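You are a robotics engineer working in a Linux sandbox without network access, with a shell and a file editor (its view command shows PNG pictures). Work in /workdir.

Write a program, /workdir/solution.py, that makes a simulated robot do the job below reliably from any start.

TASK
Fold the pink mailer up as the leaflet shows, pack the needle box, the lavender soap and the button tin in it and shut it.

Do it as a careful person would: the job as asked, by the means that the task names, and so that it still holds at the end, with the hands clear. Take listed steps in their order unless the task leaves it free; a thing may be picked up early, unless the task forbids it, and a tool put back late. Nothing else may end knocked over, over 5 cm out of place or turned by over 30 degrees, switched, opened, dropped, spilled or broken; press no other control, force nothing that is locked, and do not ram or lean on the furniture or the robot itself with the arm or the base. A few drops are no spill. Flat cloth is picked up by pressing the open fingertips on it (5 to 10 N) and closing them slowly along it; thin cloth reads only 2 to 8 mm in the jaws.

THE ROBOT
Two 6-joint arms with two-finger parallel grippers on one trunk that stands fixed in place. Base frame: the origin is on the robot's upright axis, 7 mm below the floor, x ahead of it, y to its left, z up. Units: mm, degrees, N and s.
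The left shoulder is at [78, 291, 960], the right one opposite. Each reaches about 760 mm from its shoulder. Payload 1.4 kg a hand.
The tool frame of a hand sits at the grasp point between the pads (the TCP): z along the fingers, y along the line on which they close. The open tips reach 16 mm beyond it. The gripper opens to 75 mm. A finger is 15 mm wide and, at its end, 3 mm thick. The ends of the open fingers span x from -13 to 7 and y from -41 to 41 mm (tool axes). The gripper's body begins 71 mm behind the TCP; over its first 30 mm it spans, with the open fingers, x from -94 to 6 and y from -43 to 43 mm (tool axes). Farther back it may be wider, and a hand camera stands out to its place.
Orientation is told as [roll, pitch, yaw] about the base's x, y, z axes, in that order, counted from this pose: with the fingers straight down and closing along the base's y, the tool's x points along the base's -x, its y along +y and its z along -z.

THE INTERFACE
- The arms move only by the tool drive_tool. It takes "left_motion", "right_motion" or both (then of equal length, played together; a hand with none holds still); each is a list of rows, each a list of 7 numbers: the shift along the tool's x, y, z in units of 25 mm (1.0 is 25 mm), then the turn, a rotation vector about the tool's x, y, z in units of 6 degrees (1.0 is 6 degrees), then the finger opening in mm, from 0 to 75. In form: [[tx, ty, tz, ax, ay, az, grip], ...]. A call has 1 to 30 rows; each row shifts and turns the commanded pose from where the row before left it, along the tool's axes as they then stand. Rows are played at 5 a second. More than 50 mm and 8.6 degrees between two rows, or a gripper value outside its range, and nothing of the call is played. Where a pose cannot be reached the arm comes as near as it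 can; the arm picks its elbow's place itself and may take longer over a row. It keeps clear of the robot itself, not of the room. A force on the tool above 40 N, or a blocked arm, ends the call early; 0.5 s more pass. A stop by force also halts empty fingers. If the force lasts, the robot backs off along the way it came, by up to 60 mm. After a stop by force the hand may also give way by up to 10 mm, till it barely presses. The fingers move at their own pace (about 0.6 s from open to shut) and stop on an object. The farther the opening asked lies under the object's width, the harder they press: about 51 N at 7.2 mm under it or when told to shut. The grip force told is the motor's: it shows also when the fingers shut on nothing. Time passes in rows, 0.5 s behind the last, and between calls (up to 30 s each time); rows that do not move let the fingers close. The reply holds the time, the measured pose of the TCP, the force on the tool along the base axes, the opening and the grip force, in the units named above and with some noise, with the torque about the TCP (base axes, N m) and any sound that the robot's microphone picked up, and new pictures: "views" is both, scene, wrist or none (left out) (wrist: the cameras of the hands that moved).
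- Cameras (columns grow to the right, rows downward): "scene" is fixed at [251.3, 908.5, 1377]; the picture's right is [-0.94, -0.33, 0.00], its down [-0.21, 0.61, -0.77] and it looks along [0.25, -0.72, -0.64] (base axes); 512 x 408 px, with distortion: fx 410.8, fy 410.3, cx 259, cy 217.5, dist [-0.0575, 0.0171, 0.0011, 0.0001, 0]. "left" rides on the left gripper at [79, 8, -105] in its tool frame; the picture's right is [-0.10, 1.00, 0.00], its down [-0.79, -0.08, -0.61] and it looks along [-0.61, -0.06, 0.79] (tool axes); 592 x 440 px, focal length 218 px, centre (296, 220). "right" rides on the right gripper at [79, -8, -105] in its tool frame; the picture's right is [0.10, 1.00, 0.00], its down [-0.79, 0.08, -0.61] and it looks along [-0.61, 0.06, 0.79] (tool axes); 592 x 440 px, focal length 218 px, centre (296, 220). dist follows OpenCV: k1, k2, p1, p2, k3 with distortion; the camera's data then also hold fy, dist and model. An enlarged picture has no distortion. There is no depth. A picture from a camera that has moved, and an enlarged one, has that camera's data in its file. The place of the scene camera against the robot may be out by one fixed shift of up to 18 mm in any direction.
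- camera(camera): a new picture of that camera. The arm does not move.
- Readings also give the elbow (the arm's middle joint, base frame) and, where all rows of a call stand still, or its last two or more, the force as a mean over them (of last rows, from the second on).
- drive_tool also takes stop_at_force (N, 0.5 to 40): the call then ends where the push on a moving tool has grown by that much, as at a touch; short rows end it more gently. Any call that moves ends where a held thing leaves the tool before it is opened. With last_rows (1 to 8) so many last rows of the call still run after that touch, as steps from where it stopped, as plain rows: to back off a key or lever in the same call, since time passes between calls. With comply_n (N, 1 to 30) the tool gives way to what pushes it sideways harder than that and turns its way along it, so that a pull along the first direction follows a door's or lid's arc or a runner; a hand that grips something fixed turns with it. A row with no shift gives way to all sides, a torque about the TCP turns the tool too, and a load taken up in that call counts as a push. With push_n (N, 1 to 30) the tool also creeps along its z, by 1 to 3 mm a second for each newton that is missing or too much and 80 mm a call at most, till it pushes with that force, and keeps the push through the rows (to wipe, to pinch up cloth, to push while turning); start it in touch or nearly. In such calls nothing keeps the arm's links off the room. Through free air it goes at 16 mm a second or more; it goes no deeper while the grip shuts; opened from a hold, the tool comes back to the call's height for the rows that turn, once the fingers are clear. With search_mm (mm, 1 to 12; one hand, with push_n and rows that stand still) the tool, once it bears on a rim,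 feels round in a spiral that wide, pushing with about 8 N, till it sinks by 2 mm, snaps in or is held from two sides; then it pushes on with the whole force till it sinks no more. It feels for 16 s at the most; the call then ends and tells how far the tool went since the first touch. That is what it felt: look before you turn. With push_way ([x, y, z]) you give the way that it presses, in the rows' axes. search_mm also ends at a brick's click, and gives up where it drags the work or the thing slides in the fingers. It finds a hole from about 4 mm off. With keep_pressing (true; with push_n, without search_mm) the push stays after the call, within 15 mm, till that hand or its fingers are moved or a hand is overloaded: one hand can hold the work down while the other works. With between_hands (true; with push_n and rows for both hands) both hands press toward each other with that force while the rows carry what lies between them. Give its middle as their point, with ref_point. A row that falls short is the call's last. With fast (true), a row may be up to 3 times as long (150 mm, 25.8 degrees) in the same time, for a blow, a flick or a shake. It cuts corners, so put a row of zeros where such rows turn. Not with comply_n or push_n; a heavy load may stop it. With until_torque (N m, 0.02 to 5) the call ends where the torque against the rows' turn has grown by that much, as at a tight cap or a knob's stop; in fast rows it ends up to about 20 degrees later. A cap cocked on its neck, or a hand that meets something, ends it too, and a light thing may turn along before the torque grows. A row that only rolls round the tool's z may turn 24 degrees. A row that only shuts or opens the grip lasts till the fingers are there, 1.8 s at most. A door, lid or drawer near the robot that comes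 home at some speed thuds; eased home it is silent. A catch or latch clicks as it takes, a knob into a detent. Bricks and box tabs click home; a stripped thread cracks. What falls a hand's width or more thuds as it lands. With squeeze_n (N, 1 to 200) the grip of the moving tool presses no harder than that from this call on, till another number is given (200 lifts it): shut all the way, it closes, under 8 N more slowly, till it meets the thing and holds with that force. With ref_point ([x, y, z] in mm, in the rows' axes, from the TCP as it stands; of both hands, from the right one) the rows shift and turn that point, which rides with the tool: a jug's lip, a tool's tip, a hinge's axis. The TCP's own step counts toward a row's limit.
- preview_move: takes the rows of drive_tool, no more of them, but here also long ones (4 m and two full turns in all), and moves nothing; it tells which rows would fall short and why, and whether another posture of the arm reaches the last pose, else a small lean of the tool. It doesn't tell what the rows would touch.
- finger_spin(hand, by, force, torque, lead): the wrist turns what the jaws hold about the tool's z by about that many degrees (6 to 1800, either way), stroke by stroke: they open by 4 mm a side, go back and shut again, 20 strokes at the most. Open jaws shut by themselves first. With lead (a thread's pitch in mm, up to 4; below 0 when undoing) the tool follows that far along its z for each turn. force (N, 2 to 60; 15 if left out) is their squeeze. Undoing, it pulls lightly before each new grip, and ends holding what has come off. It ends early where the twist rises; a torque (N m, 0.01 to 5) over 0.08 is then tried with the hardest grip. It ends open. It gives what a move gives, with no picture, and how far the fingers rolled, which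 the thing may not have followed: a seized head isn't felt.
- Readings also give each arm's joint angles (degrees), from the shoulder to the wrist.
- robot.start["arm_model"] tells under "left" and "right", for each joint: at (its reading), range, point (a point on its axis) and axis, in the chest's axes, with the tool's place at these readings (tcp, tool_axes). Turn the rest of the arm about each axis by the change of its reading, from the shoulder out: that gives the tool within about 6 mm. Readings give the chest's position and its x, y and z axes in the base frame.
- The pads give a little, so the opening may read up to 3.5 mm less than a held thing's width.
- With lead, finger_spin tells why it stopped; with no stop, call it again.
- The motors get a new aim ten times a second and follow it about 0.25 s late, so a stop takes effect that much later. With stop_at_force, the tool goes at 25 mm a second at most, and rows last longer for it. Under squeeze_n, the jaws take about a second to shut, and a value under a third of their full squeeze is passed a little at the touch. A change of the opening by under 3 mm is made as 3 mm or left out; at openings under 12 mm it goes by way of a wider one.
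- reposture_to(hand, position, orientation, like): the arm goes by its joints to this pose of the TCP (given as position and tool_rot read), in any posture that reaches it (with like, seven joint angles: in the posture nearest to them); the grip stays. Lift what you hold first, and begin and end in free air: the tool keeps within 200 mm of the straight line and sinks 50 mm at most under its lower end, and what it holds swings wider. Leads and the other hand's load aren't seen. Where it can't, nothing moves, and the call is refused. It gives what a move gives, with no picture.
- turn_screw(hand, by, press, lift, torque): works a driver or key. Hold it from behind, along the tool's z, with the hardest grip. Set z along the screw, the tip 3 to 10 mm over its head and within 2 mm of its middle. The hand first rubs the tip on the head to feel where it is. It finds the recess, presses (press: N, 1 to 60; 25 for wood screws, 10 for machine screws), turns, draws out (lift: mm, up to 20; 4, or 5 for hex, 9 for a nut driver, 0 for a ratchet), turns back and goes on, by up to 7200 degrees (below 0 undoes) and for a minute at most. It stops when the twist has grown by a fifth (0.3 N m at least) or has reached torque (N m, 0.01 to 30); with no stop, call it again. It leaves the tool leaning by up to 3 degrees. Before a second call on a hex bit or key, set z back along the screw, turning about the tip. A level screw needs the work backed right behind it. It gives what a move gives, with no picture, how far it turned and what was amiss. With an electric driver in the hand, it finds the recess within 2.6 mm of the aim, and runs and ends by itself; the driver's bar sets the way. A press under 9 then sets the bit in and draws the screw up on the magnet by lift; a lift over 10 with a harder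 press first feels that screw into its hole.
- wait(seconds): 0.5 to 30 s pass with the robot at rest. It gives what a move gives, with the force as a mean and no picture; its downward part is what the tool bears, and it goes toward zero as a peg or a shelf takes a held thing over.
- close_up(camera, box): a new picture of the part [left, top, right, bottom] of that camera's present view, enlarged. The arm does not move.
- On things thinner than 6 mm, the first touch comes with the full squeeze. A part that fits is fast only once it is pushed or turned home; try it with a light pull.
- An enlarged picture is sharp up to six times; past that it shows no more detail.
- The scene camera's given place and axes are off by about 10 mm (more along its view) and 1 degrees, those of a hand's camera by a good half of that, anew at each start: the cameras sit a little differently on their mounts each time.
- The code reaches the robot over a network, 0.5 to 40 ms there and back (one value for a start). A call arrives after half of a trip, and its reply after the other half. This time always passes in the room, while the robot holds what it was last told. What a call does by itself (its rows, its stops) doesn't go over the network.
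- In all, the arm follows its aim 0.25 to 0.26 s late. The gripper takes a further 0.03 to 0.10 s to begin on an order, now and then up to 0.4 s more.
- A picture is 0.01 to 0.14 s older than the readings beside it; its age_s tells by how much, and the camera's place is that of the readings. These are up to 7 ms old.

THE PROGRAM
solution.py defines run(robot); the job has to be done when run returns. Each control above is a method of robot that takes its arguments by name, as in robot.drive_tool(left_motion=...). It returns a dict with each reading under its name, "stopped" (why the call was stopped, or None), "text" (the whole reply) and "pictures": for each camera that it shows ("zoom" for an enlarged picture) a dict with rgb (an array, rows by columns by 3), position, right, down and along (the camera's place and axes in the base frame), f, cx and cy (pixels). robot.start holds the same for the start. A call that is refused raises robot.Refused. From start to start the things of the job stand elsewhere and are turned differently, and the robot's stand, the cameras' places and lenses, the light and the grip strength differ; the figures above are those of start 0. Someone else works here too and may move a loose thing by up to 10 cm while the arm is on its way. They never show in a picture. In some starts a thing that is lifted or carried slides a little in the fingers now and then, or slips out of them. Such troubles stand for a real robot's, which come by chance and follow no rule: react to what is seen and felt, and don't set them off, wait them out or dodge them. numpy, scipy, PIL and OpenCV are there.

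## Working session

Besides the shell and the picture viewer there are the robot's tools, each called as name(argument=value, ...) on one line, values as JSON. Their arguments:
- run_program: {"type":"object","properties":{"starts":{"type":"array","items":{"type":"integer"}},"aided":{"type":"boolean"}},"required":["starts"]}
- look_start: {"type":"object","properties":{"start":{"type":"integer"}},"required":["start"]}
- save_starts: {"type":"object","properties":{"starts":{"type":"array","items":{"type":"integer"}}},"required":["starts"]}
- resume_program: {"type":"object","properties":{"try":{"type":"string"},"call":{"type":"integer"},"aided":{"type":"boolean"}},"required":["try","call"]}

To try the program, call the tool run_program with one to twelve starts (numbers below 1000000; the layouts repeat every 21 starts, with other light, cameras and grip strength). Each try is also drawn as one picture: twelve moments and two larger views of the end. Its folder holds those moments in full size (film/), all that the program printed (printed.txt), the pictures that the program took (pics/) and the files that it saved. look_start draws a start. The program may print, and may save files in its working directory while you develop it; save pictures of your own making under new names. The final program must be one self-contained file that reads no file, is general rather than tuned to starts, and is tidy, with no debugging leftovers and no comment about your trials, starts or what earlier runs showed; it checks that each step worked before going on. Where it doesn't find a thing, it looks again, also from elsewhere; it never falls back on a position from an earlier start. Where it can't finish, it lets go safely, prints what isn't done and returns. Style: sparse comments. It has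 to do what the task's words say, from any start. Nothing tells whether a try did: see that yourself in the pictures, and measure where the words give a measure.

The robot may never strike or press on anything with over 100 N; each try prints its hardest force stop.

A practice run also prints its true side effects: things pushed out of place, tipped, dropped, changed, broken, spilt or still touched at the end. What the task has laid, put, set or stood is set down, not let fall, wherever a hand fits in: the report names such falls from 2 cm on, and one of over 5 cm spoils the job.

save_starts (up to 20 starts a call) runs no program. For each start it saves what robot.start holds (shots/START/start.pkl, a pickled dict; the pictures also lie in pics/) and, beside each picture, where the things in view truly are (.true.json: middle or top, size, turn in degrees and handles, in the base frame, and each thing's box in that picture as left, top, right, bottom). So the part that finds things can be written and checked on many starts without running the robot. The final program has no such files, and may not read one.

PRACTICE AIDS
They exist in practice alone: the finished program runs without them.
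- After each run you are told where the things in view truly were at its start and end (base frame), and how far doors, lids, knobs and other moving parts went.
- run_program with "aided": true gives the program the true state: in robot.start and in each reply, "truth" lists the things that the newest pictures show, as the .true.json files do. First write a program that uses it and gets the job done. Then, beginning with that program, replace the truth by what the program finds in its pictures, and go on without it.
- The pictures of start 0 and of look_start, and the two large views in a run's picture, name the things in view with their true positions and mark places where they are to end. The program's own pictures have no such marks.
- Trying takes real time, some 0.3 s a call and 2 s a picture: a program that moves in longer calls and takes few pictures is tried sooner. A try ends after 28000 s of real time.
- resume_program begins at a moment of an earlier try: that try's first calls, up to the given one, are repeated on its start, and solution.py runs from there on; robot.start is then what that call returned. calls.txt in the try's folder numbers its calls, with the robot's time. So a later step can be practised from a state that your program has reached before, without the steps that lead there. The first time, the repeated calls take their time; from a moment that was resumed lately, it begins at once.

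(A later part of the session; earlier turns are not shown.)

View /workdir/v/a.png

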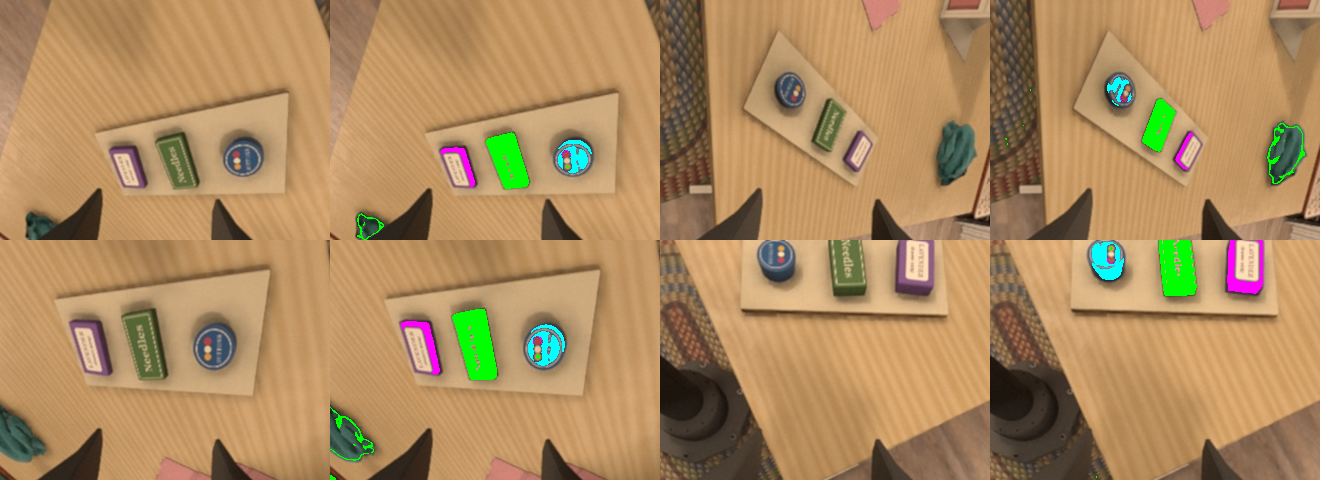

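```bash
cd /workdir && cat > exp/cast.py <<'E'
import sys,cv2,numpy as np,glob,os,pickle
sys.path.insert(0,'/workdir')
from solution import *
np.set_printoptions(precision=2,suppress=True,linewidth=200)
def T(f):
    rgb=cv2.imread(f)[...,::-1]
    r,g,b=np.moveaxis(np.log(cv2.GaussianBlur(rgb.astype(np.float32),(0,0),.8)+4),2,0)
    return np.dstack([r+b-2*g,r-b,r])
seen={}
for d in sorted(glob.glob('runs/*_start*')):
    s=int(d.split('start')[1])
    if os.path.exists(d+'/pics/000_scene.png') and len(glob.glob(d+'/pics/0[0-3]*_right.png'))>5: seen[s]=d
rows=[]
for s,d in sorted(seen.items()):
    for c in 'left','right':
        fs=sorted(glob.glob(f'{d}/pics/0[0-3]?_{c}.png'))[:6]
        ts=[T(f) for f in fs]
        g=np.array([np.median(t[330:400,230:360].reshape(-1,3),0) for t in ts])
        a=np.concatenate([t[is_pink(t)] for t in ts])
        rows.append([s,c=='right',*np.median(g,0),*g.std(0)[:2],*np.median(a,0)])
rows=np.array(rows);print(len(rows))
print(np.percentile(rows,[0,1,5,25,50,75,95,99,100],axis=0))
print(rows[np.argsort(rows[:,3])][[*range(6),*range(-12,0)]])
print(np.polyfit(rows[:,3],rows[:,8],1),rows[:,8].std(),(rows[:,8]-rows[:,3]).std(),np.polyfit(rows[:,2],rows[:,7],1),rows[:,7].std(),(rows[:,7]-rows[:,2]).std())
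E
OMP_NUM_THREADS=1 python3 exp/cast.py; nproc
```

```text
288
[[  0.     0.    -0.11  -0.13   3.57   0.     0.     0.25   0.09   5.01]
 [  1.     0.    -0.08  -0.05   3.6    0.     0.     0.27   0.17   5.03]
 [  7.     0.    -0.06  -0.01   3.66   0.     0.01   0.29   0.22   5.09]
 [ 35.75   0.    -0.04   0.07   3.78   0.     0.01   0.31   0.28   5.19]
 [ 93.5    0.5   -0.02   0.13   3.88   0.01   0.02   0.33   0.33   5.27]
 [158.25   1.     0.01   0.18   4.     0.01   0.03   0.35   0.37   5.35]
 [217.     1.     0.03   0.25   4.14   0.01   0.05   0.38   0.43   5.44]
 [228.     1.     0.05   0.3    4.3    0.02   0.07   0.39   0.47   5.48]
 [229.     1.     0.06   0.4    4.78   0.03   0.08   0.41   0.56   5.55]]
[[100.     0.     0.02  -0.13   3.93   0.01   0.03   0.34   0.09   5.38]
 [ 38.     0.    -0.09  -0.08   3.76   0.     0.01   0.27   0.15   5.18]
 [100.     1.     0.04  -0.06   3.95   0.     0.01   0.36   0.18   5.31]
 [ 78.     1.    -0.01  -0.05   3.98   0.     0.01   0.34   0.19   5.25]
 [194.     1.    -0.02  -0.04   3.93   0.     0.01   0.33   0.2    5.28]
 [113.     1.    -0.02  -0.04   3.74   0.     0.01   0.33   0.19   5.18]
 [ 29.     0.    -0.05   0.26   3.81   0.01   0.02   0.31   0.4    5.27]
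 [168.     1.     0.03   0.26   3.8    0.     0.02   0.38   0.47   5.09]
 [163.     1.    -0.06   0.27   4.     0.01   0.03   0.29   0.45   5.27]
 [128.     0.    -0.08   0.28   3.79   0.01   0.04   0.28   0.47   5.25]
 [151.     1.    -0.04   0.28   3.85   0.     0.03   0.32   0.46   5.35]
 [ 69.     0.     0.02   0.28   4.16   0.01   0.06   0.32   0.39   5.45]
 [146.     0.    -0.05   0.29   3.87   0.     0.03   0.3    0.48   5.23]
 [210.     1.    -0.04   0.29   3.88   0.02   0.04   0.32   0.47   5.32]
 [229.     0.    -0.05   0.3    4.04   0.01   0.02   0.3    0.43   5.33]
 [170.     0.    -0.01   0.32   4.15   0.01   0.01   0.33   0.46   5.43]
 [164.     0.     0.01   0.34   4.53   0.03   0.07   0.37   0.45   5.29]
 [213.     1.    -0.03   0.4    3.88   0.     0.02   0.32   0.56   5.3 ]]
[0.79 0.23] 0.06615979472129246 0.027602124856735633 [0.85 0.35] 0.028720115641624123 0.013021512964233421
2
```

```bash
cd /workdir && sed -n 90,215p src/40_vision.py; grep -n "locate(\|outlines_of(" src/*.py; ls runs/*/survey*.views | wc -l; ls exp
```

```text
    return (abs(tones[..., 0] - 0.47) < 0.28) & (abs(tones[..., 1] - 0.35) < 0.35) & (tones[..., 2] > 3.8)


def is_wood(tones):
    return (tones[..., 0] < 0.03) & (tones[..., 1] > 0.15) & (tones[..., 2] > 4.4)


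def fingertips(view):
    """The pixels of the two open fingers' ends."""
    found = []
    for x, y in view.project(view.hand[0] + (TIP_MARKS - TIP) @ view.hand[1].T).astype(int):
        patch = view.rgb[y - 30:y + 45, x - 36:x + 36].max(2).astype(np.float32)
        patch = cv2.resize(cv2.GaussianBlur(patch, (0, 0), 0.6), None, fx=4, fy=4, interpolation=cv2.INTER_CUBIC)
        dark, light = np.percentile(patch[-60:], 10), np.median(patch[:150])
        labels = ndimage.label(ndimage.binary_opening(patch < (dark + light) / 2, np.ones((7, 7))))[0]
        if light < dark + 50 or not labels[-1].any():
            return None
        rows, columns = np.nonzero(labels == np.bincount(labels[-1][labels[-1] > 0]).argmax())
        end = rows <= rows.min() + 6
        found.append([(columns[end].mean() + 0.5) / 4 - 0.5 + x - 36, rows.min() / 4 - 0.5 + y - 30])
    return np.array(found)


def visible_rims(view, mailer):
    """The panels' rim points that a picture should show.

    Gives their panels, flat places, pixels, outward normals and px per mm, and whether the pink ends there.
    """
    turns, shifts = mailer.placements()
    creased = abs(turns[:, :, 2] @ turns[:, :, 2].T)[EDGE_PANEL, EDGE_NEIGHBOUR % 255] < 0.9
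    turns, shifts = turns[EDGE_PANEL], shifts[EDGE_PANEL]
    points = shifts + np.einsum('nij,nj->ni', turns, EDGE_POINT)
    outward, face, sight = np.einsum('nij,nj->ni', turns, EDGE_OUTWARD), turns[:, :, 2], view.eye - points
    near, depth = np.sign((sight * face).sum(1, keepdims=True)) * CARD / 2, -sight @ view.axes[:, 2]
    pixels, scale = view.project(points + face * near), view.f[0] / np.maximum(depth, 1)
    normal = near * np.cross(np.cross(face, outward), sight) @ view.axes[:, :2]
    normal /= np.linalg.norm(normal, axis=1, keepdims=True) + 1e-9
    use = np.nonzero((depth > 30) & view.clear(pixels) & (EDGE_CUT | creased))[0]
    use = use[mailer.cast(view.eye, view.rays(pixels[use])) > depth[use] + (face * near)[use] @ view.axes[:, 2] - 1.5]
    beside = pixels[use] + normal[use] * np.maximum(4 * scale[use, None], 3)
    ends = (EDGE_CUT & (CARD * scale * (sight * outward).sum(1) > depth))[use]
    ends |= np.isinf(mailer.cast(view.eye, view.rays(beside)))
    return EDGE_PANEL[use], (EDGE_POINT + Z * near)[use], pixels[use], normal[use], scale[use], ends


def match_edges(view, mailer, reach):
    """Pair rim points with edges up to reach mm away: panels, flat places, pixels, normals; and the panels of all."""
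    panels, flat, pixels, normal, scale, ends = visible_rims(view, mailer)
    if not len(panels):
        return panels, flat, pixels, normal, panels
    span = np.clip(reach * scale, 2, 70)
    steps = np.arange(-int(span.max()) - 3, int(span.max()) + 4)
    line = pixels[:, None] + normal[:, None] * steps[:, None]
    tones = view.sample(line)
    (pink, _, bright), card = np.moveaxis(tones, 2, 0), is_pink(tones)
    change = np.where(ends[:, None], pink[:, :-2] - pink[:, 2:], abs(bright[:, :-2] - bright[:, 2:]) * (reach < 7))
    before, here, after = change[:, :-2], change[:, 1:-1], change[:, 2:]
    bare = (np.minimum(pink[:, 3:-1], pink[:, 4:]) < 0.22) & (bright[:, 4:] > bright[:, :-4] - 0.6)
    edge = ((here > 0.07) & (here >= before) & (here > after) & card[:, :-4] & view.clear(line)[:, 4:]
            & np.where(ends[:, None], bare, card[:, 4:]))
    away = np.where(edge, abs(steps[2:-2]), np.inf)
    hit = away.min(1) <= span
    best = hit, away.argmin(1)[hit]
    offset = steps[best[1] + 2] + (after - before)[best] / (2 * (2 * here - before - after)[best])
    return panels[hit], flat[hit], pixels[hit] + normal[hit] * offset[:, None], normal[hit], panels


def edge_errors(view, placements, match):
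    panel, flat, found, normal, _ = match
    points = placements[1][panel] + np.einsum('nij,nj->ni', placements[0][panel], flat)
    return ((view.project(points) - found) * normal).sum(1) * min(1, 500 / view.f[0])


def improve(errors, values, prior, spread, tolerance):
    """Robust Gauss-Newton steps on pixel errors, held to a prior; returns the values and their spread."""
    free = np.nonzero(spread)[0]
    base = errors(values)
    slope = np.stack([errors(values + 0.02 * np.eye(len(values))[i]) - base for i in free], 1) / 0.02
    hold, step = np.diag(spread[free] ** -2.0), np.zeros(len(free))
    for _ in range(5):
        weight = 0.25 / (tolerance ** 2 + (base + slope @ step) ** 2)
        normal = slope.T @ (slope * weight[:, None]) + hold
        step = np.linalg.solve(normal, hold @ (prior - values)[free] - slope.T @ (base * weight))
    values, spread = values.copy(), spread.copy()
    values[free] += step
    spread[free] = np.sqrt(np.diag(np.linalg.inv(normal)))
    errors(values)
    return values, spread


def table_grid(height, cell):
    x, y = np.meshgrid(np.arange(0, 1000, cell), np.arange(-750, 850, cell), indexing='ij')
    return np.dstack([x, y, np.full(x.shape, height)]).astype(float)


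def find_blank(views, height, cell=8):
    """Search the whole table for the flat blank; returns it and the share of it that was seen."""
    grid = table_grid(height, cell)
    votes = np.zeros(grid.shape[:2], np.float32)
    for view in views:
        pixels = view.project(grid)
        tones = view.sample(pixels)
        votes += view.within(pixels) * (is_pink(tones).astype(np.float32) - is_wood(tones))
    half = 330 // cell
    votes = np.pad(np.clip(votes, -1, 1), half)
    around = np.dstack(np.meshgrid(*[np.arange(-half, half + 1) * cell] * 2, indexing='ij'))
    best = (-np.inf, None)
    for yaw in range(-270, 90, 3):
        spot = np.clip(around @ turn(Z * yaw)[:2, :2] * 2 + 700, 0, 1399).astype(int)
        shape = CHART[spot[..., 1], spot[..., 0]] < 255
        pattern = 2.0 * shape - ndimage.binary_dilation(shape, iterations=3)
        _, score, _, (j, i) = cv2.minMaxLoc(cv2.matchTemplate(votes, pattern.astype(np.float32), cv2.TM_CCORR))
        if score / abs(pattern).sum() > best[0]:
            best = score / abs(pattern).sum(), Mailer([*grid[i, j], yaw, 0] + [0] * len(CREASES))
    return best[1], best[0]


def calibrate(rig, views, blank):
    """Fit the joints' offsets, the cameras' mounts and the flat blank's place to a scene picture and further ones."""
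    marks = {}
    for arm in rig.arms:
        own = [view for view in views if view.arm is arm]
        seen = [tips for tips in map(fingertips, own) if tips is not None]
        if not seen:
            raise Trouble(f'the {arm.side} camera does not show its fingertips')
        marks[own[0]] = np.median(seen, 0)
src/42_table.py:90:def outlines_of(thing, view, within):
src/42_table.py:107:def locate(thing, views, within, lean=np.eye(3)):
src/42_table.py:126:        misfits = [(best_fit((view, outline))[0], tuple(outline)) for outline in outlines_of(thing, view, within)]
src/50_survey.py:77:        if all([locate(thing, views[2 * count + 1:], 60) for thing in things]):
src/70_job.py:259:            if locate(thing, self.watch(place, slant)[:2], 150 + 1.5 * np.linalg.norm(place - thing.middle)):
src/70_job.py:267:        if not locate(thing, [self.rig.view(arm)], 70):
src/70_job.py:313:        locate(thing, [view], 55, turned)
src/70_job.py:324:        if not outlines_of(thing, self.rig.view(arm), 30):
282
aboves.py
an23.py
an27.py
an8.py
an9.py
cast.py
chart1.py
charts.py
chk.py
cm.py
com.py
ctl0.py
cur.py
dbg.py
dry.py
e1.py
e10.py
e11.py
e12.py
e13.py
e14.py
e15.py
e16.py
e17.py
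e18.py
e19.py
e2.py
e20.py
e21.py
e22.py
e23.py
e24.py
e25.py
e26.py
e27.py
e28.py
e29.py
e3.py
e30.py
e31.py
e32.py
e33.py
e34.py
e35.py
e36.py
e37.py
e38.py
e39.py
e4.py
e40.py
e41.py
e42.py
e43.py
e5.py
e6.py
e7.py
e8.py
e9.py
ed.py
feas.py
fit0.py
full.py
kin0.py
lay.py
laymap.py
lays.py
lib0.py
looks.py
lookv.py
maps.py
meet.py
next.py
o1.py
o2.py
o3.py
o4.py
off.py
old_ear.py
old_fork.py
overs.py
peek.py
pk.py
replay.py
rp.py
rs.py
sim.py
smoke.py
snaps.py
sv.py
sv3.py
t1.py
t2.py
tabs.py
tr.py
trv.py
tuckstat.py
tv.py
walk.py
walk0.py
walk3.py
wr.py
zv.py
```

```bash
cd /workdir && grep -n "class Rig" -A40 src/20_arm.py | head -70; grep -n "View(" -B6 -A3 src/*.py | grep -v "^src/40" | head -70; sed -n 250,335p src/70_job.py
```

```text
97:class Rig:
98-    """The robot: both arms and the cameras."""
99-
100-    def __init__(self, robot):
101-        self.robot = robot
102-        self.robot = robot if isinstance(robot, Spy) else Spy(robot)  # DEBUG
103-        self.left, self.right = self.arms = Arm('left', robot.start), Arm('right', robot.start)
104-        self.scene_mount = np.zeros(6)
105-        self.reply, self.clicks = robot.start, 0
106-
107-    def other(self, arm):
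108-        return self.right if arm is self.left else self.left
109-
110-    def take(self, reply):
111-        self.reply = reply
112-        self.clicks += str(reply.get('heard')).count('click')
113-        for arm in self.arms:
114-            arm.read(reply)
115-
116-    def move(self, arm, *path, **options):
117-        self.move_together({arm: path}, **options)
118-
119-    def move_together(self, paths, **options):
120-        plans = {arm: arm.plan(path) for arm, path in paths.items()}
121-        due, length = 0, max(len(plan) for plan in plans.values())
122-        while due < length:
123-            motion, numbers = {arm.side + '_motion': [] for arm in plans}, []
124-            while due < length and len(numbers) < 30:
125-                states = [plan[min(due, len(plan) - 1)] for plan in plans.values()]
126-                for arm, state in zip(plans, states):
127-                    row, command = row_toward(arm.command, state['command'])
128-                    motion[arm.side + '_motion'].append(row + [float(state['grip'])])
129-                    vars(arm).update(state, command=command)
130-                numbers.append(due)
131-                due += all(arm.command is state['command'] for arm, state in zip(plans, states))
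132-            self.take(self.robot.drive_tool(**motion, **options))
133-            stop = self.reply['stopped']
134-            hitch = stop or ''.join(self.reply[key] for key in self.reply if 'out of reach' in key)
135-            card_slid = 'left the tool' in hitch and not any(arm.load for arm in plans)
136-            for arm in (self.arms if stop else plans if hitch else ()):
137-                arm.command, arm.unsure = arm.reading, True
src/20_arm.py-164-        """A new picture from a hand's camera, or else from the scene camera."""
src/20_arm.py-165-        name = arm.side if arm else 'scene'
src/20_arm.py-166-        if box is None:
src/20_arm.py-167-            picture = self.robot.camera(camera=name)['pictures'][name]
src/20_arm.py-168-        else:
src/20_arm.py-169-            picture = self.robot.close_up(camera=name, box=[int(edge) for edge in box])['pictures']['zoom']
src/20_arm.py:170:        return View(picture, self, arm)
src/20_arm.py-171-
src/20_arm.py-172-
--
src/60_work.py-290-    def watch(self, target, slant=0.9):
src/60_work.py-291-        """Let go, and take pictures of a place with all cameras."""
src/60_work.py-292-        self.let_go()
src/60_work.py-293-        for arm in sorted(self.rig.arms, key=lambda each: -each.tip[2]):
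src/60_work.py-294-            path = self.planner.stroke(arm, [watching(self.mailer, arm, target, slant)], standing(self.rig.other(arm)))[1]
src/60_work.py-295-            self.rig.move(arm, *self.travel(arm, path[0]['q'] if path else PARKED[arm.side]), dict(grip=75, rows=3))
src/60_work.py:296:        scene = View(self.rig.robot.start['pictures']['scene'], self.rig)
src/60_work.py-297-        corners = scene.project(target + 230 * np.vstack([np.eye(3), -np.eye(3)]))
src/60_work.py-298-        box = np.clip([corners.min(0), corners.max(0)], 0, scene.size).ravel()
src/60_work.py-299-        return [*map(self.rig.view, self.rig.arms), self.rig.view(box=box)]
            with contextlib.suppress(Trouble):
                self.press_tabs(arm, palm, width)
            if self.rig.clicks >= home:
                return

    def find(self, thing):
        """Look for a thing where it was last, then in the mailer and farther afield."""
        around = [thing.middle + 140 * heading(angle) for angle in (125, -125, 0)]
        for place, slant in (thing.middle, 0.5), (self.mailer.centre, 0.3), *zip(around, (0.5, 0.9, 0.5)):
            if locate(thing, self.watch(place, slant)[:2], 150 + 1.5 * np.linalg.norm(place - thing.middle)):
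                return
        raise Trouble(f'the {thing.name} is not to be seen')

    def take_aim(self, arm, thing, over, grasp, *onward):
        """Look at a thing from close above; returns the path set right for it, if that path still does."""
        thing.middle, yaw = grasp['at'] + 5 * Z, thing.yaw
        self.snap(arm, 'over')  # DEBUG
        if not locate(thing, [self.rig.view(arm)], 70):
            raise Trouble(f'the {thing.name} is not where it was')
        print('  off', (thing.middle - grasp['at'] - 5 * Z).round(), round(thing.yaw - yaw), end=' ')  # DEBUG
        points = [dict(over, options=over['axes'][None], wish=lambda _: 0), dict(grasp, at=thing.middle + 18 * Z),
                  dict(grasp, at=thing.middle - 5 * Z, steady=200), *onward]
        return self.planner.stroke(arm, points)[1] if thing.round or abs(sin(thing.yaw - yaw)) < 0.15 else None

    def put_in(self, arm, thing, over, near, grasp, above, down):
        self.rig.move(arm, near, grasp)
        self.rig.settle(arm)
        self.snap(arm, 'grasp', thing)  # DEBUG
        self.rig.move(arm, dict(grip=0, rows=7), squeeze_n=20)
        if abs(arm.width + 1.5 - thing.size[2]) < 5:
            self.lay_flat(arm)
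            raise Trouble(f'the {thing.name} has rolled onto its edge')
        self.rig.move(arm, dict(over, grip=0))
        self.snap(arm, 'held', thing)  # DEBUG
        self.carry(arm, thing, above)
        self.set_down(arm, thing, above, down, above['axes'] @ grasp['axes'].T)

    def lay_flat(self, arm):
        """Tip over what stands on its edge between the fingers."""
        top, axes = arm.aim[0] + 28 * Z, arm.aim[1]
        aside = max(top + 48 * axes[:, 1], top - 48 * axes[:, 1], key=lambda place: arm.slack(place, axes))
        self.rig.move(arm, dict(grip=75, rows=5), dict(at=top, step=10), dict(at=aside, step=5), dict(at=aside + 20 * Z))

    def carry(self, arm, thing, point):
        """Take a thing to a point; if there is no way, it is set down where it has got to."""
        for _ in range(4):
            thing.middle = vec(*arm.tip[:2], self.table.height + 12)
            if abs(arm.width + 1.5 - thing.size[1]) > 5:
                raise Trouble(f'the {thing.name} is not in the fingers')
            if np.linalg.norm(arm.aim[0] - point['at']) < 1:
                return
            arm.load = thing.size[0] / 2 + 8
            with contextlib.suppress(Trouble):
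                self.approach(arm, dict(point, grip=0))
            arm.load = 0
        self.rig.move(arm, dict(at=thing.middle - 8 * Z, step=5), stop_at_force=10)
        raise Trouble(f'there is no way for the {thing.name}')

    def set_down(self, arm, thing, above, down, turned):
        """Set a thing into its slot, as the hand's own camera sees both."""
        self.snap(arm, 'above', thing)  # DEBUG
        view, across = self.rig.view(arm), above['axes'][:, 1]
        thing.middle = due = arm.tip + 5 * turned[:, 2]
        locate(thing, [view], 55, turned)
        slip = np.cross(across, np.cross(thing.middle - due, across))
        drift = fitted([view], self.mailer, [1.5] * len(CREASES)).at(*thing.slot) - self.mailer.at(*thing.slot)
        print('slip', (slip @ self.mailer.axes).round(), 'drift', (drift @ self.mailer.axes).round(), end=' ')  # DEBUG
        down = dict(down, at=down['at'] + (np.clip(drift, -7, 7) - slip) * [1, 1, 0])
        self.rig.move(arm, dict(down, at=0.75 * down['at'] + 0.25 * above['at'], grip=0))
        self.rig.settle(arm)
        self.rig.move(arm, dict(down, grip=0, step=6), dict(rows=2), dict(down, rows=4))
        self.rig.move(arm, dict(at=above['at'], step=14))
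        self.snap(arm, 'after', thing)  # DEBUG
        thing.middle = self.mailer.at(*thing.slot)
        if not outlines_of(thing, self.rig.view(arm), 30):
            raise Trouble(f'the {thing.name} is not seen in the mailer')

    def pack(self, thing):
        def recipe(mailer):
            return [carrying(mailer, thing, yaw, mailer.yaw + flip + 90 * (not thing.round))
                    for yaw in (range(0, 180, 30) if thing.round else [thing.yaw]) for flip in (0, 180)], ()

        self.find(thing)
        for _ in range(2):
            if not self.mailer.contains(thing.middle):
                arm, path = self.prepare(recipe, [(400, -20, -90), (380, 250, -70)], 17)
```

```bash
cd /workdir && for f in off aboves overs tabs looks; do echo "#### $f"; cat exp/$f.py; done
```

```text
#### off
exec(open('/tmp/l.py').read())
import glob,json
class _R: pass
def offline(run,state='cal',start='*'):
    d=sorted(glob.glob(f'/workdir/runs/{run:03d}_start{start}'))[0]
    r=_R();r.start=pickle.load(open('/workdir/shots/0/start.pkl','rb'));rig=Rig(r)
    return rig,load_state(rig,f'{d}/{state}.state'),d
def truth_of(n):
    T={}
    for f in glob.glob(f'/workdir/shots/{n}/pics/*.true.json'):
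        t=json.load(open(f));T.update({x['name']:x for x in (t if isinstance(t,list) else t['things'])})
    return T
def grid(ims,cols,name='/workdir/v/a.png',scale=1):
    h=max(i.shape[0] for i in ims);w=max(i.shape[1] for i in ims);o=np.zeros((h*((len(ims)+cols-1)//cols),w*cols,3),np.uint8)
    for k,i in enumerate(ims): o[k//cols*h:k//cols*h+i.shape[0],k%cols*w:k%cols*w+i.shape[1]]=i if i.ndim==3 else i[...,None]
    cv2.imwrite(name,cv2.resize(o,None,fx=scale,fy=scale,interpolation=cv2.INTER_AREA))
def pic_views(d,rig,cam):
    out=[]
    for f in sorted(glob.glob(f'{d}/pics/*_{cam}.png')):
        p=json.load(open(f[:-4]+'.json'));p['rgb']=cv2.imread(f)[...,::-1].copy();out.append(View(p,rig,getattr(rig,cam,None)));out[-1].name=os.path.basename(f)
    return out
#### aboves
exec(open('/workdir/exp/overs.py').read().split('_std=')[0])
for f in sorted(glob.glob(f'runs/{sys.argv[1]}_start*/above*.views')):
    d=os.path.dirname(f);n=int(f[-10:-6]);H=fake_job(f'{d[5:]}/{state_before(d,n)}');v=load_views(H.rig,f)[0]
    hv=load_views(H.rig,max(x for x in glob.glob(d+'/held*.views') if int(x[-10:-6])<n))[0]
    T=pickle.load(open(min(x for x in glob.glob(d+'/after*.pkl') if int(x[-8:-4])>n),'rb'))['T'];M=Mailer([*T['pink mailer']['centre'],T['pink mailer']['yaw'],0]+[0]*16)
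    th=next(x for x in H.things if not x.packed);lean=v.hand[1]@hv.hand[1].T;th.middle=c=v.hand[0]+lean@(5*Z);m=H.mailer
    ok=real_locate(th,[v],25,lean);o=(th.middle-c)@m.axes;s=(fitted([v],m,[1.5]*16).at(*th.slot,0)-m.at(*th.slot,0))@m.axes
    print(d[5:],n,th.name[0],LOG[-1],'in hand',o,'box',s,'predicted',(o-s)[:2],'actual',M.local(vec(*T[th.name]['centre']))[:2]-th.slot)
#### overs
exec(open('/workdir/exp/lays.py').read())
outlines_of=real_outline
def state_before(d,n): return max(k for k in (int(os.path.basename(x)[:-6]) for x in glob.glob(f'{d}/[0-9]*.state')) if k<n)
_std=0
for f in sorted(glob.glob(f'runs/{sys.argv[1]}_start*/over*.views')):
    d=os.path.dirname(f);n=int(f[-10:-6]);H=fake_job(f'{d[5:]}/{state_before(d,n)}');v=load_views(H.rig,f)[0];T=pickle.load(open(f[:-5]+'pkl','rb'))['T']
    th=next(x for x in H.things if not x.packed)
    if th.name not in T: continue
    t=T[th.name];c=to_own(H,t['centre']);print(d[5:],n,th.name[0],'slant',round(angle_to(unit(c-v.eye),-Z)),end=' ');A=attitude(Z,c-v.eye)
    for BLUR,ZS in (1.6,1.5),(1.6,4),(.8,4),(0,4):
        th.middle=c;ok=real_locate(th,[v],30)
        print('|',min(LOG[-1]),((th.middle-c)@A).round(),round((th.yaw-t['yaw']-H.truth[2]+90)%180-90),end=' ')
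    print()
#### tabs
import re,sys,glob,numpy as np
for f in sum([sorted(glob.glob(f'runs/{r}_start*/log.txt')) for r in sys.argv[1:]],[]):
    print(f)
    for l in open(f):
        m=re.search(r'^(\d+) (\S+) (\w) (\S+) e (\S+) F (\S+) w(\S+) \|.*f (\S+) b (\S+) oti (\S+) (\S+) (\S+)',l)
        if 'click' in l or 'TROUBLE' in l or 'limit' in l: print('  ',l.strip()[:90])
        if m and '?' not in m.groups()[-3:]:
            o,t,i=np.radians([float(x) for x in m.groups()[-3:]]);a=np.cumsum([o,t,i]);L=np.array([73,6.8,74.2])
            if a[2]>2.7+np.pi/2: print(m[1],m[2],m[3],'z',m[4].split(',')[2],'F',m[6].split(',')[2],'w',m[7],'fb',m[8],m[9],'oti',*m.groups()[-3:],f'tab {98.4+L@np.cos(a)-91.6:.2f} {L@np.sin(a):.2f}')
#### looks
# tracker regression: looks.py 'RUNGLOB' OUT
exec(open('/workdir/exp/off.py').read());real_follow=follow
_f=real_follow;exec(open('/workdir/exp/lays.py').read())
def load_look(f):
    d=os.path.dirname(f);n=int(f[-8:-4]);H=fake_job(f'{d[5:]}/{n}');return H,load_views(H.rig,f[:-3]+'views'),pickle.load(open(f,'rb'))
def one(f):
    H,V,L=load_look(f);m,q=_f(V,[Mailer(s) for s in L['shapes']],list(L['expected']));t=Mailer(L['true'])
    return f[5:].replace('_start',' ').replace('/look',' ')[:-4],round(q,2),diffs(m,t,9)
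if __name__=='__main__' and len(sys.argv)>2:
    F=sorted(glob.glob(f'runs/{sys.argv[1]}/look*.pkl'));t0=time.time()
    with multiprocessing.get_context('fork').Pool(2) as P: R=P.map(one,F,4)
    open(sys.argv[2],'w').write(''.join(f"{a} q{q} {' '.join(d)}\n" for a,q,d in R if [x for x in d if x[:2]!='xy'] or q<.4))
    print(len(R),'looks',round(time.time()-t0),'s; q',np.mean([r[1] for r in R]).round(3),'crease errors',sum('=' in x for r in R for x in r[2]),'pose errors',sum('=' not in x for r in R for x in r[2]))
```

```bash
cd /workdir && cat > exp/cast2.py <<'E'
exec(open('exp/cast.py').read().split('rows=[]')[0])
rows=[];sc=[]
for s,d in sorted(seen.items()):
    t=T(d+'/pics/000_scene.png');sc.append([s,*np.median(t[is_pink(t)],0),is_pink(t).sum()])
    for c in 'left','right':
        fs=sorted(glob.glob(f'{d}/pics/0[0-3]?_{c}.png'))[:6]
        ts=[T(f) for f in fs]
        g=np.median(ts[0][330:400,230:360].reshape(-1,3),0)
        a=np.concatenate([t[is_pink(t)] for t in ts])
        rows.append([s,c=='right',*g,*np.median(a,0)])
rows=np.array(rows)
for i in 0,1:
    p=np.polyfit(rows[:,2+i],rows[:,5+i],1);r=rows[:,5+i]-np.polyval(p,rows[:,2+i]);print(p,np.median(rows[:,2+i]),rows[:,5+i].std(),r.std(),np.percentile(r,[0,1,5,95,99,100]))
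print(np.percentile(sc,[0,1,5,50,95,99,100],axis=0))
for d in sorted(glob.glob('runs/143_start*'))[:6]:
    for c in 'left','right':
        g=np.array([np.median(T(f)[330:400,230:360].reshape(-1,3),0) for f in sorted(glob.glob(f'{d}/pics/*_{c}.png'))[::2]])
        print(d,c,g[0],np.percentile(g[:,1],[0,10,50,90,100]))
E
OMP_NUM_THREADS=1 python3 exp/cast2.py; cat exp/lays.py
```

```text
[0.83 0.35] -0.019659876823425293 0.028720115641624123 0.01301372013752252 [-0.06 -0.04 -0.02  0.02  0.03  0.04]
[0.76 0.23] 0.12262153625488281 0.06615979472129246 0.02311350524533163 [-0.12 -0.06 -0.04  0.03  0.04  0.05]
[[    0.       0.23     0.15     4.92  6137.  ]
 [    1.43     0.27     0.17     4.97  9955.56]
 [    7.15     0.28     0.21     5.09 11440.35]
 [   93.5      0.33     0.32     5.31 22297.  ]
 [  216.85     0.37     0.42     5.48 30629.15]
 [  227.57     0.38     0.45     5.53 33745.27]
 [  229.       0.4      0.46     5.55 33971.  ]]
runs/143_start210 left [-0.08  0.15  3.69] [0.12 0.15 0.21 0.24 0.25]
runs/143_start210 right [-0.06  0.32  3.88] [0.24 0.26 0.29 0.44 0.59]
runs/143_start212 left [-0.04  0.15  3.81] [0.14 0.15 0.19 0.22 0.31]
runs/143_start212 right [-0.03  0.08  3.89] [0.05 0.06 0.08 0.12 0.22]
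runs/143_start213 left [-0.05  0.19  3.72] [0.16 0.16 0.19 0.24 0.24]
runs/143_start213 right [-0.03  0.4   3.8 ] [0.36 0.36 0.38 0.4  0.41]
runs/143_start216 left [-0.07  0.04  3.57] [0.   0.02 0.06 0.13 0.31]
runs/143_start216 right [-0.05 -0.01  3.8 ] [-0.01 -0.    0.01  0.03  0.24]
runs/143_start217 left [-0.06  0.14  3.77] [0.12 0.15 0.18 0.27 0.32]
runs/143_start217 right [-0.06  0.07  3.6 ] [0.06 0.07 0.08 0.09 0.1 ]
runs/143_start220 left [-0.07  0.05  3.74] [0.03 0.05 0.08 0.1  0.11]
runs/143_start220 right [-0.04  0.08  3.75] [-0.02  0.06  0.09  0.17  0.2 ]
exec(open('/workdir/exp/feas.py').read())
def layout(n):
    f=Fake();f.start=pickle.load(open(f'/workdir/shots/{n}/start.pkl','rb'));rig=Rig(Spy(f));T=truth_of(n);P=f.start['pictures']
    V=[View(P['scene'],rig)]+[View(P[a.side],rig,a) for a in rig.arms];t=T['pink mailer'];m=Mailer([*t['centre'],(t['yaw']-90)%360-270,0]+[0]*16);th=things_to_pack();tb=Table(V,m,th)
    k=next(x for x in th if x.name in T);i=th.index(k);by=T[k.name]['yaw']-(4,-5,0)[i];c=vec(*T[k.name]['centre'])-heading(by+90)*(0,95,-95)[i]
    for x,o,w in zip(th,(0,95,-95),(4,-5,0)): x.middle=c+heading(by+90)*o;x.yaw=by+w
    g=table_grid(c[2],4);tb.low=box_distance((g-c)@turn(Z*by),0,vec(65,145,9));tb.tall=4*ndimage.distance_transform_edt(~((tb.tall<=0)&(g[...,0]>650)&(g[...,0]+g[...,1]*.6>620)&(g[...,1]<560)&(tb.low>80)))
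    for a in rig.arms: a.aim=a.command=chain(a.side,PARKED[a.side])[:2];a.q=PARKED[a.side]
    adopt(rig);return Job(rig,m,tb)
```

```bash
cd /workdir && python3 - <<'E'
import sys;sys.path.insert(0,'exp')
from ed import sub
sub('src/20_arm.py',"        self.scene_mount = np.zeros(6)\n","        self.scene_mount, self.tints = np.zeros(6), {None: 0}\n")
sub('src/40_vision.py',"""warmth, brightness
""","""warmth, brightness
        self.tones -= rig.tints.setdefault(arm, arm and tint(self.tones))
""")
sub('src/40_vision.py',"""def is_pink(tones):""",'''def tint(tones):
    """How the light and a hand's camera shift all colours, as the grey of the gripper in its picture tells."""
    return (np.median(tones[330:400, 230:360], (0, 1)) - [-0.02, 0.12, 0]) * [0.8, 0.8, 0]


def is_pink(tones):''')
sub('exp/dbg.py',"v.postures={getattr(rig,s):q for s,q in d['postures'].items()};v.place();out.append(v)","v.postures={getattr(rig,s):q for s,q in d['postures'].items()};v.place();out.append(v)\n        if v.arm and TINT: v.tones-=start_tint(os.path.dirname(name),v.arm.side,rig)")
sub('exp/dbg.py',"def load_views(rig,name):","""TINT=1;_tints={}
def start_tint(d,side,rig):
    if (d,side) not in _tints: _tints[d,side]=tint(View(dict(rgb=cv2.imread(f'{d}/pics/000_{side}.png')[...,::-1],f=1,cx=0,cy=0,right=X,down=Y,along=Z,position=Z),rig).tones)
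    return _tints[d,side]
def load_views(rig,name):""")
E
./build.sh exp/full.py; cat exp/feas.py; cat exp/charts.py; ls runs/*/survey*.views | cut -d/ -f2 | cut -d_ -f1 | uniq -c | tail -22 | tr '\n' ' '; ls runs/*/after*.views | wc -l
```

```text
exec(open('/workdir/exp/sim.py').read())
class Done(Exception): pass
def bare_table(z):
    t=Table.__new__(Table);t.height=z-1.4;t.things=[];t.low=t.tall=np.full((250,400),500.);t.offset=150;t.inward=X;return t
def job_at(pose,folds={},z=742):
    return Job(Rig(Spy(Fake())),Mailer([pose[0],pose[1],z,pose[2],0]+[0]*len(CREASES)).folded(folds),bare_table(z))
def recipe_of(H,step,*a):
    def p(r,*_): raise Done(r)
    H.prepare=p
    try: getattr(H,step)(*a)
    except Done as d: del H.prepare;return d.args[0]
_G={}
def _one(p):
    H=_G['H'];pl=H.plan(*_G['r'](H.mailer.moved(*p)));return '.' if not pl.path else ('0123456789' if pl.arm.side=='left' else 'abcdefghij')[int(pl.cost//10)]
def fmap(step,folds,*a,xs=(340,380,420),ys=(0,80,160,240,320),ws=range(-15,-151,-15),r=None):
    H=_G['H']=job_at((400,0,-90),folds);_G['r']=r or recipe_of(H,step,*a);print(step,a,'yaw',list(ws),'x',xs)
    with multiprocessing.get_context('fork').Pool(2) as P:
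        for y in ys: print(f'{y:4}','|'.join(''.join(P.map(_one,[(x,y,w) for w in ws],1)) for x in xs),flush=True)
WALLS={'front':80,'back':74,'lid':-37}
TRAY={'front':89,'back':89,'lid':-38,**{(k,s):90 for s in(-1,1) for k in('front ear','back ear','outer','top','inner')}}
def worst(H,arm,p):
    b=balls(arm.side,p['q'],p.get('grip',0));out=[]
    for n in NAMES:
        g=p['shape'].distance(b,[k for k in NAMES if k!=n]);l=BALL_ROOM+BALL_RADIUS-g
        if n in p.get('touch',()): l=np.where(BULKY,l-8,-9)
        if l.max()>1: i=l.argmax();out.append(f'{short(n)}:{l.max():.0f}@{HAND[i,:3] if i<len(HAND) else i}')
    l=BALL_ROOM+BALL_RADIUS-(b[:,2]-H.table.height+2)
    return out+[f'table:{l.max():.0f}']*int(l.max()>1)+[f'plate:{j:.0f}' for j in [jostling(bodies(arm,p['q'],20,p.get('push',0*Z)),[])] if j>1]
def explain(H,pts,arm):
    c,path=H.planner.stroke(arm,pts,limit=200);print(arm.side,round(min(c,999)))
    g=0
    for p in path or []: g=p.setdefault('grip',g);m=p['shape'];print('  ',m.local(p['at']).round(),'z',p['axes'][:,2]@m.axes,'x',p['axes'][:,0]@m.axes,p['q'].round(),*worst(H,arm,p))
exec(open('/workdir/exp/sim.py').read())
import glob,json
def board(s):
    for f in glob.glob(f'/workdir/shots/{s%21}/pics/*.true.json'):
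        d=json.load(open(f));L=d if isinstance(d,list) else d.get('things',d)
        for t in L:
            if 'board' in t['name']: return t
ims=[]
for d in sorted(sum([glob.glob(f'/workdir/runs/{r}') for r in sys.argv[1:]],[])):
    f=sorted(glob.glob(d+'/survey*.views'))
    if not f: continue
    f=f[-1];n=int(f[-10:-6]);s=int(d.split('start')[1]);H=fake_job(d.split('/')[-1]+f'/{n}');b=board(s)
    if not b: continue
    T=Table(load_views(H.rig,f),H.mailer,things_to_pack())
    C=np.array([to_own(H,vec(*b['centre'])+turn(Z*b['yaw'])@vec(65*i,145*j,0)) for i,j in((1,1),(1,-1),(-1,-1),(-1,1))])
    print(s,T.low[cells(C)].round(),T.low[cells((C+np.roll(C,1,0))/2)].round())
    im=np.dstack([np.where(T.low<=0,255,np.where(T.low<15,90,0))]*3).astype(np.uint8);im[T.tall<=0]=(255,128,0);im=cv2.resize(im,None,fx=2,fy=2,interpolation=0)
    cv2.polylines(im,[(np.array(cells(C)).T[:,::-1]*2).astype(np.int32)],1,(0,0,255));c=np.array(cells(C.mean(0)))*2;c=np.clip(c,120,[380,680]);im=im[c[0]-120:c[0]+120,c[1]-120:c[1]+120].copy();cv2.putText(im,str(s),(5,20),0,.7,(0,255,0),2);ims.append(im)
while len(ims)%6: ims.append(ims[0]*0)
cv2.imwrite('/workdir/v/a.png',np.vstack([np.hstack(ims[i:i+6]) for i in range(0,len(ims),6)]))
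      6 083       8 085      12 088      16 094      24 104      24 116      24 118      24 120      24 123      24 125      24 137      24 139      24 140      24 142 309
```

```bash
cd /workdir && cat > exp/tint1.py <<'E'
exec(open('/workdir/exp/lays.py').read())
outlines_of=real_outline
def state_before(d,n): return max(k for k in (int(os.path.basename(x)[:-6]) for x in glob.glob(f'{d}/[0-9]*.state')) if k<n)
def one(f):
    global TINT
    d=os.path.dirname(f);n=int(f[-10:-6]);H=fake_job(f'{d[5:]}/{state_before(d,n)}');T=pickle.load(open(f[:-5]+'pkl','rb'))['T']
    th=next((x for x in H.things if not x.packed),None)
    if th is None or th.name not in T: return
    t=T[th.name];c=to_own(H,t['centre']);out=[]
    for TINT in 0,1:
        v=load_views(H.rig,f)[0];th.middle=c
        if 'after' in f: out+=[bool(outlines_of(th,v,30)),0,0]
        else:
            ok=real_locate(th,[v],50);out+=[ok,np.hypot(*(th.middle-c)[:2]),0 if th.round else abs((th.yaw-t['yaw']-H.truth[2]+90)%180-90)]
    return f,H.things.index(th),start_tint(d,v.arm.side,H.rig)[1],*out
for kind in 'over','after':
    F=sorted(glob.glob(f'runs/1*_start*/{kind}*.views'))
    with multiprocessing.get_context('fork').Pool(2) as P: R=[r for r in P.map(one,F,4) if r]
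    A=np.array([r[1:] for r in R],float)
    for k in range(3):
        a=A[A[:,0]==k];print(kind,k,len(a),'found',a[:,2].sum(),a[:,5].sum(),'err',np.percentile(a[:,3],[50,90,100]),np.percentile(a[:,6],[50,90,100]),'yaw',np.percentile(a[:,4],[50,90,100]),np.percentile(a[:,7],[50,90,100]))
    for r in R:
        if r[3]!=r[6] or abs(r[4]-r[7])>3: print('   ',r[0],np.array(r[1:],float).round(2).tolist())
E
time OMP_NUM_THREADS=1 python3 exp/tint1.py
```

```text
over 0 112 found 108.0 108.0 err [ 6.2 11.1 17.4] [ 6.2 10.7 17.3] yaw [0.5 1.3 2.8] [0.5 1.4 3.2]
over 1 121 found 120.0 120.0 err [ 8.9 18.4 34. ] [ 9.1 19.2 33.8] yaw [0.5 1.2 2.3] [0.4 1.2 2.2]
over 2 107 found 107.0 107.0 err [ 6.  12.2 23.6] [ 5.7 11.5 23.7] yaw [0. 0. 0.] [0. 0. 0.]
    runs/118_start29/over0497.views [1.0, -0.04, 1.0, 7.38, 0.98, 1.0, 10.42, 0.85]
    runs/123_start78/over0528.views [1.0, -0.14, 1.0, 5.78, 0.82, 1.0, 9.33, 0.88]
    runs/125_start90/over0607.views [1.0, -0.05, 1.0, 8.59, 0.83, 1.0, 11.64, 0.35]
    runs/125_start98/over0715.views [2.0, 0.06, 1.0, 13.3, 0.0, 1.0, 9.22, 0.0]
    runs/139_start152/over0647.views [2.0, -0.07, 1.0, 1.95, 0.0, 1.0, 8.35, 0.0]
after 0 102 found 100.0 100.0 err [0. 0. 0.] [0. 0. 0.] yaw [0. 0. 0.] [0. 0. 0.]
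after 1 100 found 96.0 97.0 err [0. 0. 0.] [0. 0. 0.] yaw [0. 0. 0.] [0. 0. 0.]
after 2 100 found 100.0 100.0 err [0. 0. 0.] [0. 0. 0.] yaw [0. 0. 0.] [0. 0. 0.]
    runs/120_start32/after0555.views [1.0, 0.08, 0.0, 0.0, 0.0, 1.0, 0.0, 0.0]
real	0m14.864s
user	0m23.093s
sys	0m2.377s
```

```bash
cd /workdir && sed -i 's/^def load_look(f):/TINT=int(os.environ.get("TINT",1))\ndef load_look(f):/' exp/looks.py && ls runs/142_start*/look*.pkl | wc -l && for t in 0 1; do TINT=$t OMP_NUM_THREADS=1 timeout 200 python3 exp/looks.py '14[02]_start1[679][04]' /tmp/looks$t.txt; done; diff /tmp/looks0.txt /tmp/looks1.txt | head -50
sed -i 's/o=rgb.copy()/o=rgb.copy();t-=tint(t)/' exp/cm.py && python3 exp/cm.py
```

```text
498
196 looks 187 s; q 0.729 crease errors 5 pose errors 0
196 looks 174 s; q 0.743 crease errors 5 pose errors 0
1,2c1,2
< 140 170 0242 q0.59 back=15(-0) lid=27(38) w-=-23(1) w+=-11(-0)
< 140 174 0757 q0.55 w+=59(50)
---
> 140 170 0242 q0.68 back=15(-0) lid=19(38) w-=-13(1) w+=-11(-0)
> 140 174 0757 q0.56 w+=59(50)
34 [-0.1  0.4  5.3] 0.5655597358722358 grip [-0.   0.2  3.8]
38 [-0.1  0.3  5.1] 0.5171913390663391 grip [-0.   0.2  3.9]
45 [-0.1  0.4  5.3] 0.5144272113022113 grip [-0.   0.2  3.7]
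60 [-0.   0.3  5.1] 0.6979345823095823 grip [-0.   0.2  3.9]
```

View /workdir/v/a.png

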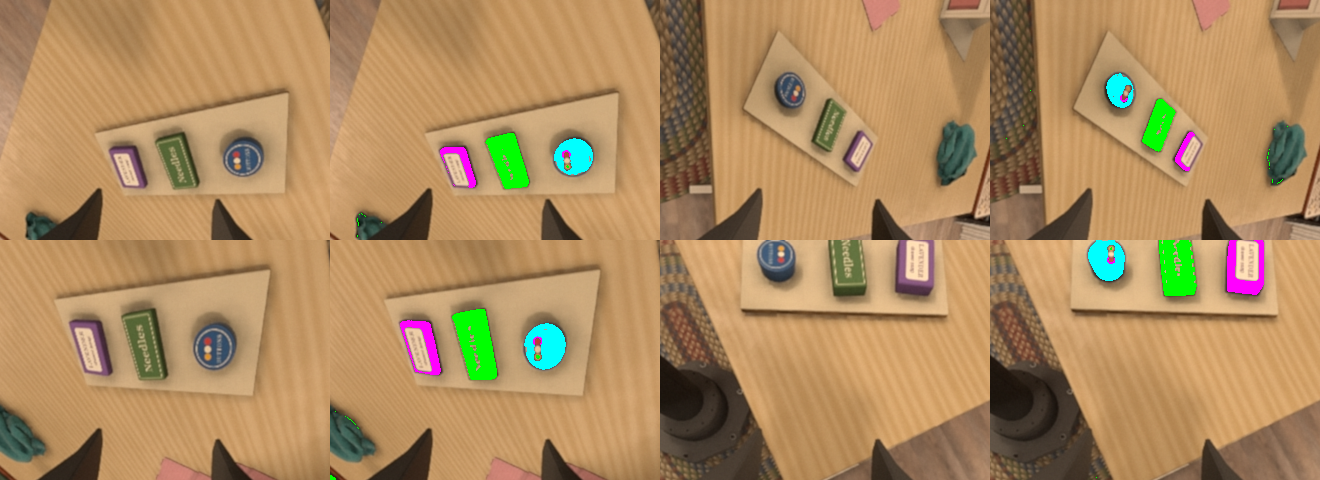

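```bash
cd /workdir && cat > exp/tint2.py <<'E'
exec(open('/workdir/exp/off.py').read().replace("exec(open('/tmp/l.py').read())","exec(open('/tmp/l.py').read().replace('        best += [(view, vec','        MIS.append(min([m for m,_ in misfits]+[9]))\\n        best += [(view, vec'))"))
MIS=[]
r=_R();r.start=pickle.load(open('/workdir/shots/0/start.pkl','rb'));r.Refused=None;rig=Rig(r)
d='runs/143_start213';t=start_tint(d,'right',rig)
for n in 34,38,41,45,49,52,105,109,111,170,173,175:
    f=f'{d}/pics/{n:03d}_right.png';p=json.load(open(f[:-4]+'.json'));p['rgb']=cv2.imread(f)[...,::-1].copy();print(n,end=' ')
    for k in 0,1:
        v=View(p,rig);v.tones-=t*k;MIS.clear()
        for th,c in zip(things_to_pack(),[(556,-175,763),(649,-195,763),(464,-155,763)]):
            th.middle=vec(*c);locate(th,[v],70)
        print(np.round(MIS,2).tolist(),end=' ')
    print()
E
OMP_NUM_THREADS=1 python3 exp/tint2.py
```

```text
34 [0.35, 1.55, 0.38] [0.31, 0.61, 0.32] 
38 [0.27, 2.37, 0.64] [0.34, 0.29, 0.42] 
41 [0.23, 2.64, 0.23] [0.23, 1.98, 0.15] 
45 [0.28, 1.69, 0.44] [0.28, 0.41, 0.32] 
49 [0.48, 2.54, 0.61] [0.47, 0.3, 0.43] 
52 [0.22, 9.0, 0.19] [0.23, 9.0, 0.16] 
105 [0.33, 1.54, 0.4] [0.31, 0.6, 0.34] 
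109 [0.31, 2.35, 0.64] [0.31, 0.3, 0.4] 
111 [0.29, 2.23, 0.25] [0.28, 1.64, 0.17] 
170 [0.28, 1.6, 0.35] [0.27, 0.61, 0.27] 
173 [0.29, 2.36, 0.82] [0.36, 0.34, 0.36] 
175 [0.23, 9.0, 0.72] [0.3, 9.0, 0.73] 
```

```bash
cd /workdir && python3 - <<'E'
import sys;sys.path.insert(0,'exp')
from ed import sub
sub('src/20_arm.py',"        self.scene_mount, self.tints = np.zeros(6), {None: 0}\n","        self.scene_mount = np.zeros(6)\n")
tones="""        red, green, blue = np.moveaxis(np.log(cv2.GaussianBlur(self.rgb.astype(np.float32), (0, 0), 0.8) + 4), 2, 0)
        self.tones = np.dstack([red + blue - 2 * green, red - blue, red])  # pinkness, warmth, brightness
"""
sub('src/40_vision.py',tones+"        self.tones -= rig.tints.setdefault(arm, arm and tint(self.tones))\n","            self.tones -= arm.tint\n")
sub('src/40_vision.py',"        if arm:\n            if not hasattr(arm, 'camera'):",tones+"        if arm:\n            if not hasattr(arm, 'camera'):")
sub('src/40_vision.py',"tool, tool.T @ axes\n","tool, tool.T @ axes\n                arm.tint = tint(self.tones)\n")
E
./build.sh && diff bak/143/solution.py solution.py; grep -c DEBUG solution.py; wc -l solution.py
cat > /tmp/t.py <<'E'
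import sys,pickle;sys.path.insert(0,'/workdir')
from solution import *
class R: pass
for n in range(0,21,4):
    r=R();r.start=pickle.load(open(f'/workdir/shots/{n}/start.pkl','rb'));rig=Rig(r);P=r.start['pictures']
    V=[View(P['scene'],rig)]+[View(P[a.side],rig,a) for a in rig.arms]
    print(n,[a.tint.round(2) for a in rig.arms],V[1].tones.dtype,round(find_blank(V,742)[1],2))
E
OMP_NUM_THREADS=1 python3 /tmp/t.py; mkdir -p bak/144 && cp -r src solution.py bak/144/
```

```text
566a567,568
>         red, green, blue = np.moveaxis(np.log(cv2.GaussianBlur(self.rgb.astype(np.float32), (0, 0), 0.8) + 4), 2, 0)
>         self.tones = np.dstack([red + blue - 2 * green, red - blue, red])  # pinkness, warmth, brightness
570a573
>                 arm.tint = tint(self.tones)
573,574c576
<         red, green, blue = np.moveaxis(np.log(cv2.GaussianBlur(self.rgb.astype(np.float32), (0, 0), 0.8) + 4), 2, 0)
<         self.tones = np.dstack([red + blue - 2 * green, red - blue, red])  # pinkness, warmth, brightness
---
>             self.tones -= arm.tint
634a637,641
> 
> 
> def tint(tones):
>     """How the light and a hand's camera shift all colours, as the grey of the gripper in its picture tells."""
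>     return (np.median(tones[330:400, 230:360], (0, 1)) - [-0.02, 0.12, 0]) * [0.8, 0.8, 0]
0
2423 solution.py
0 [array([ 0.01, -0.08,  0.  ]), array([ 0.01, -0.06,  0.  ])] float32 0.77
4 [array([0.04, 0.04, 0.  ]), array([ 0.04, -0.02,  0.  ])] float32 0.92
8 [array([-0.02, -0.  ,  0.  ]), array([ 0.03, -0.01,  0.  ])] float32 0.81
12 [array([ 0.01, -0.07,  0.  ]), array([ 0.01, -0.1 ,  0.  ])] float32 0.79
16 [array([-0.02, -0.06,  0.  ]), array([-0.04, -0.14,  0.  ])] float32 0.78
20 [array([-0.02, -0.02,  0.  ]), array([-0.  ,  0.06,  0.  ])] float32 0.88
```

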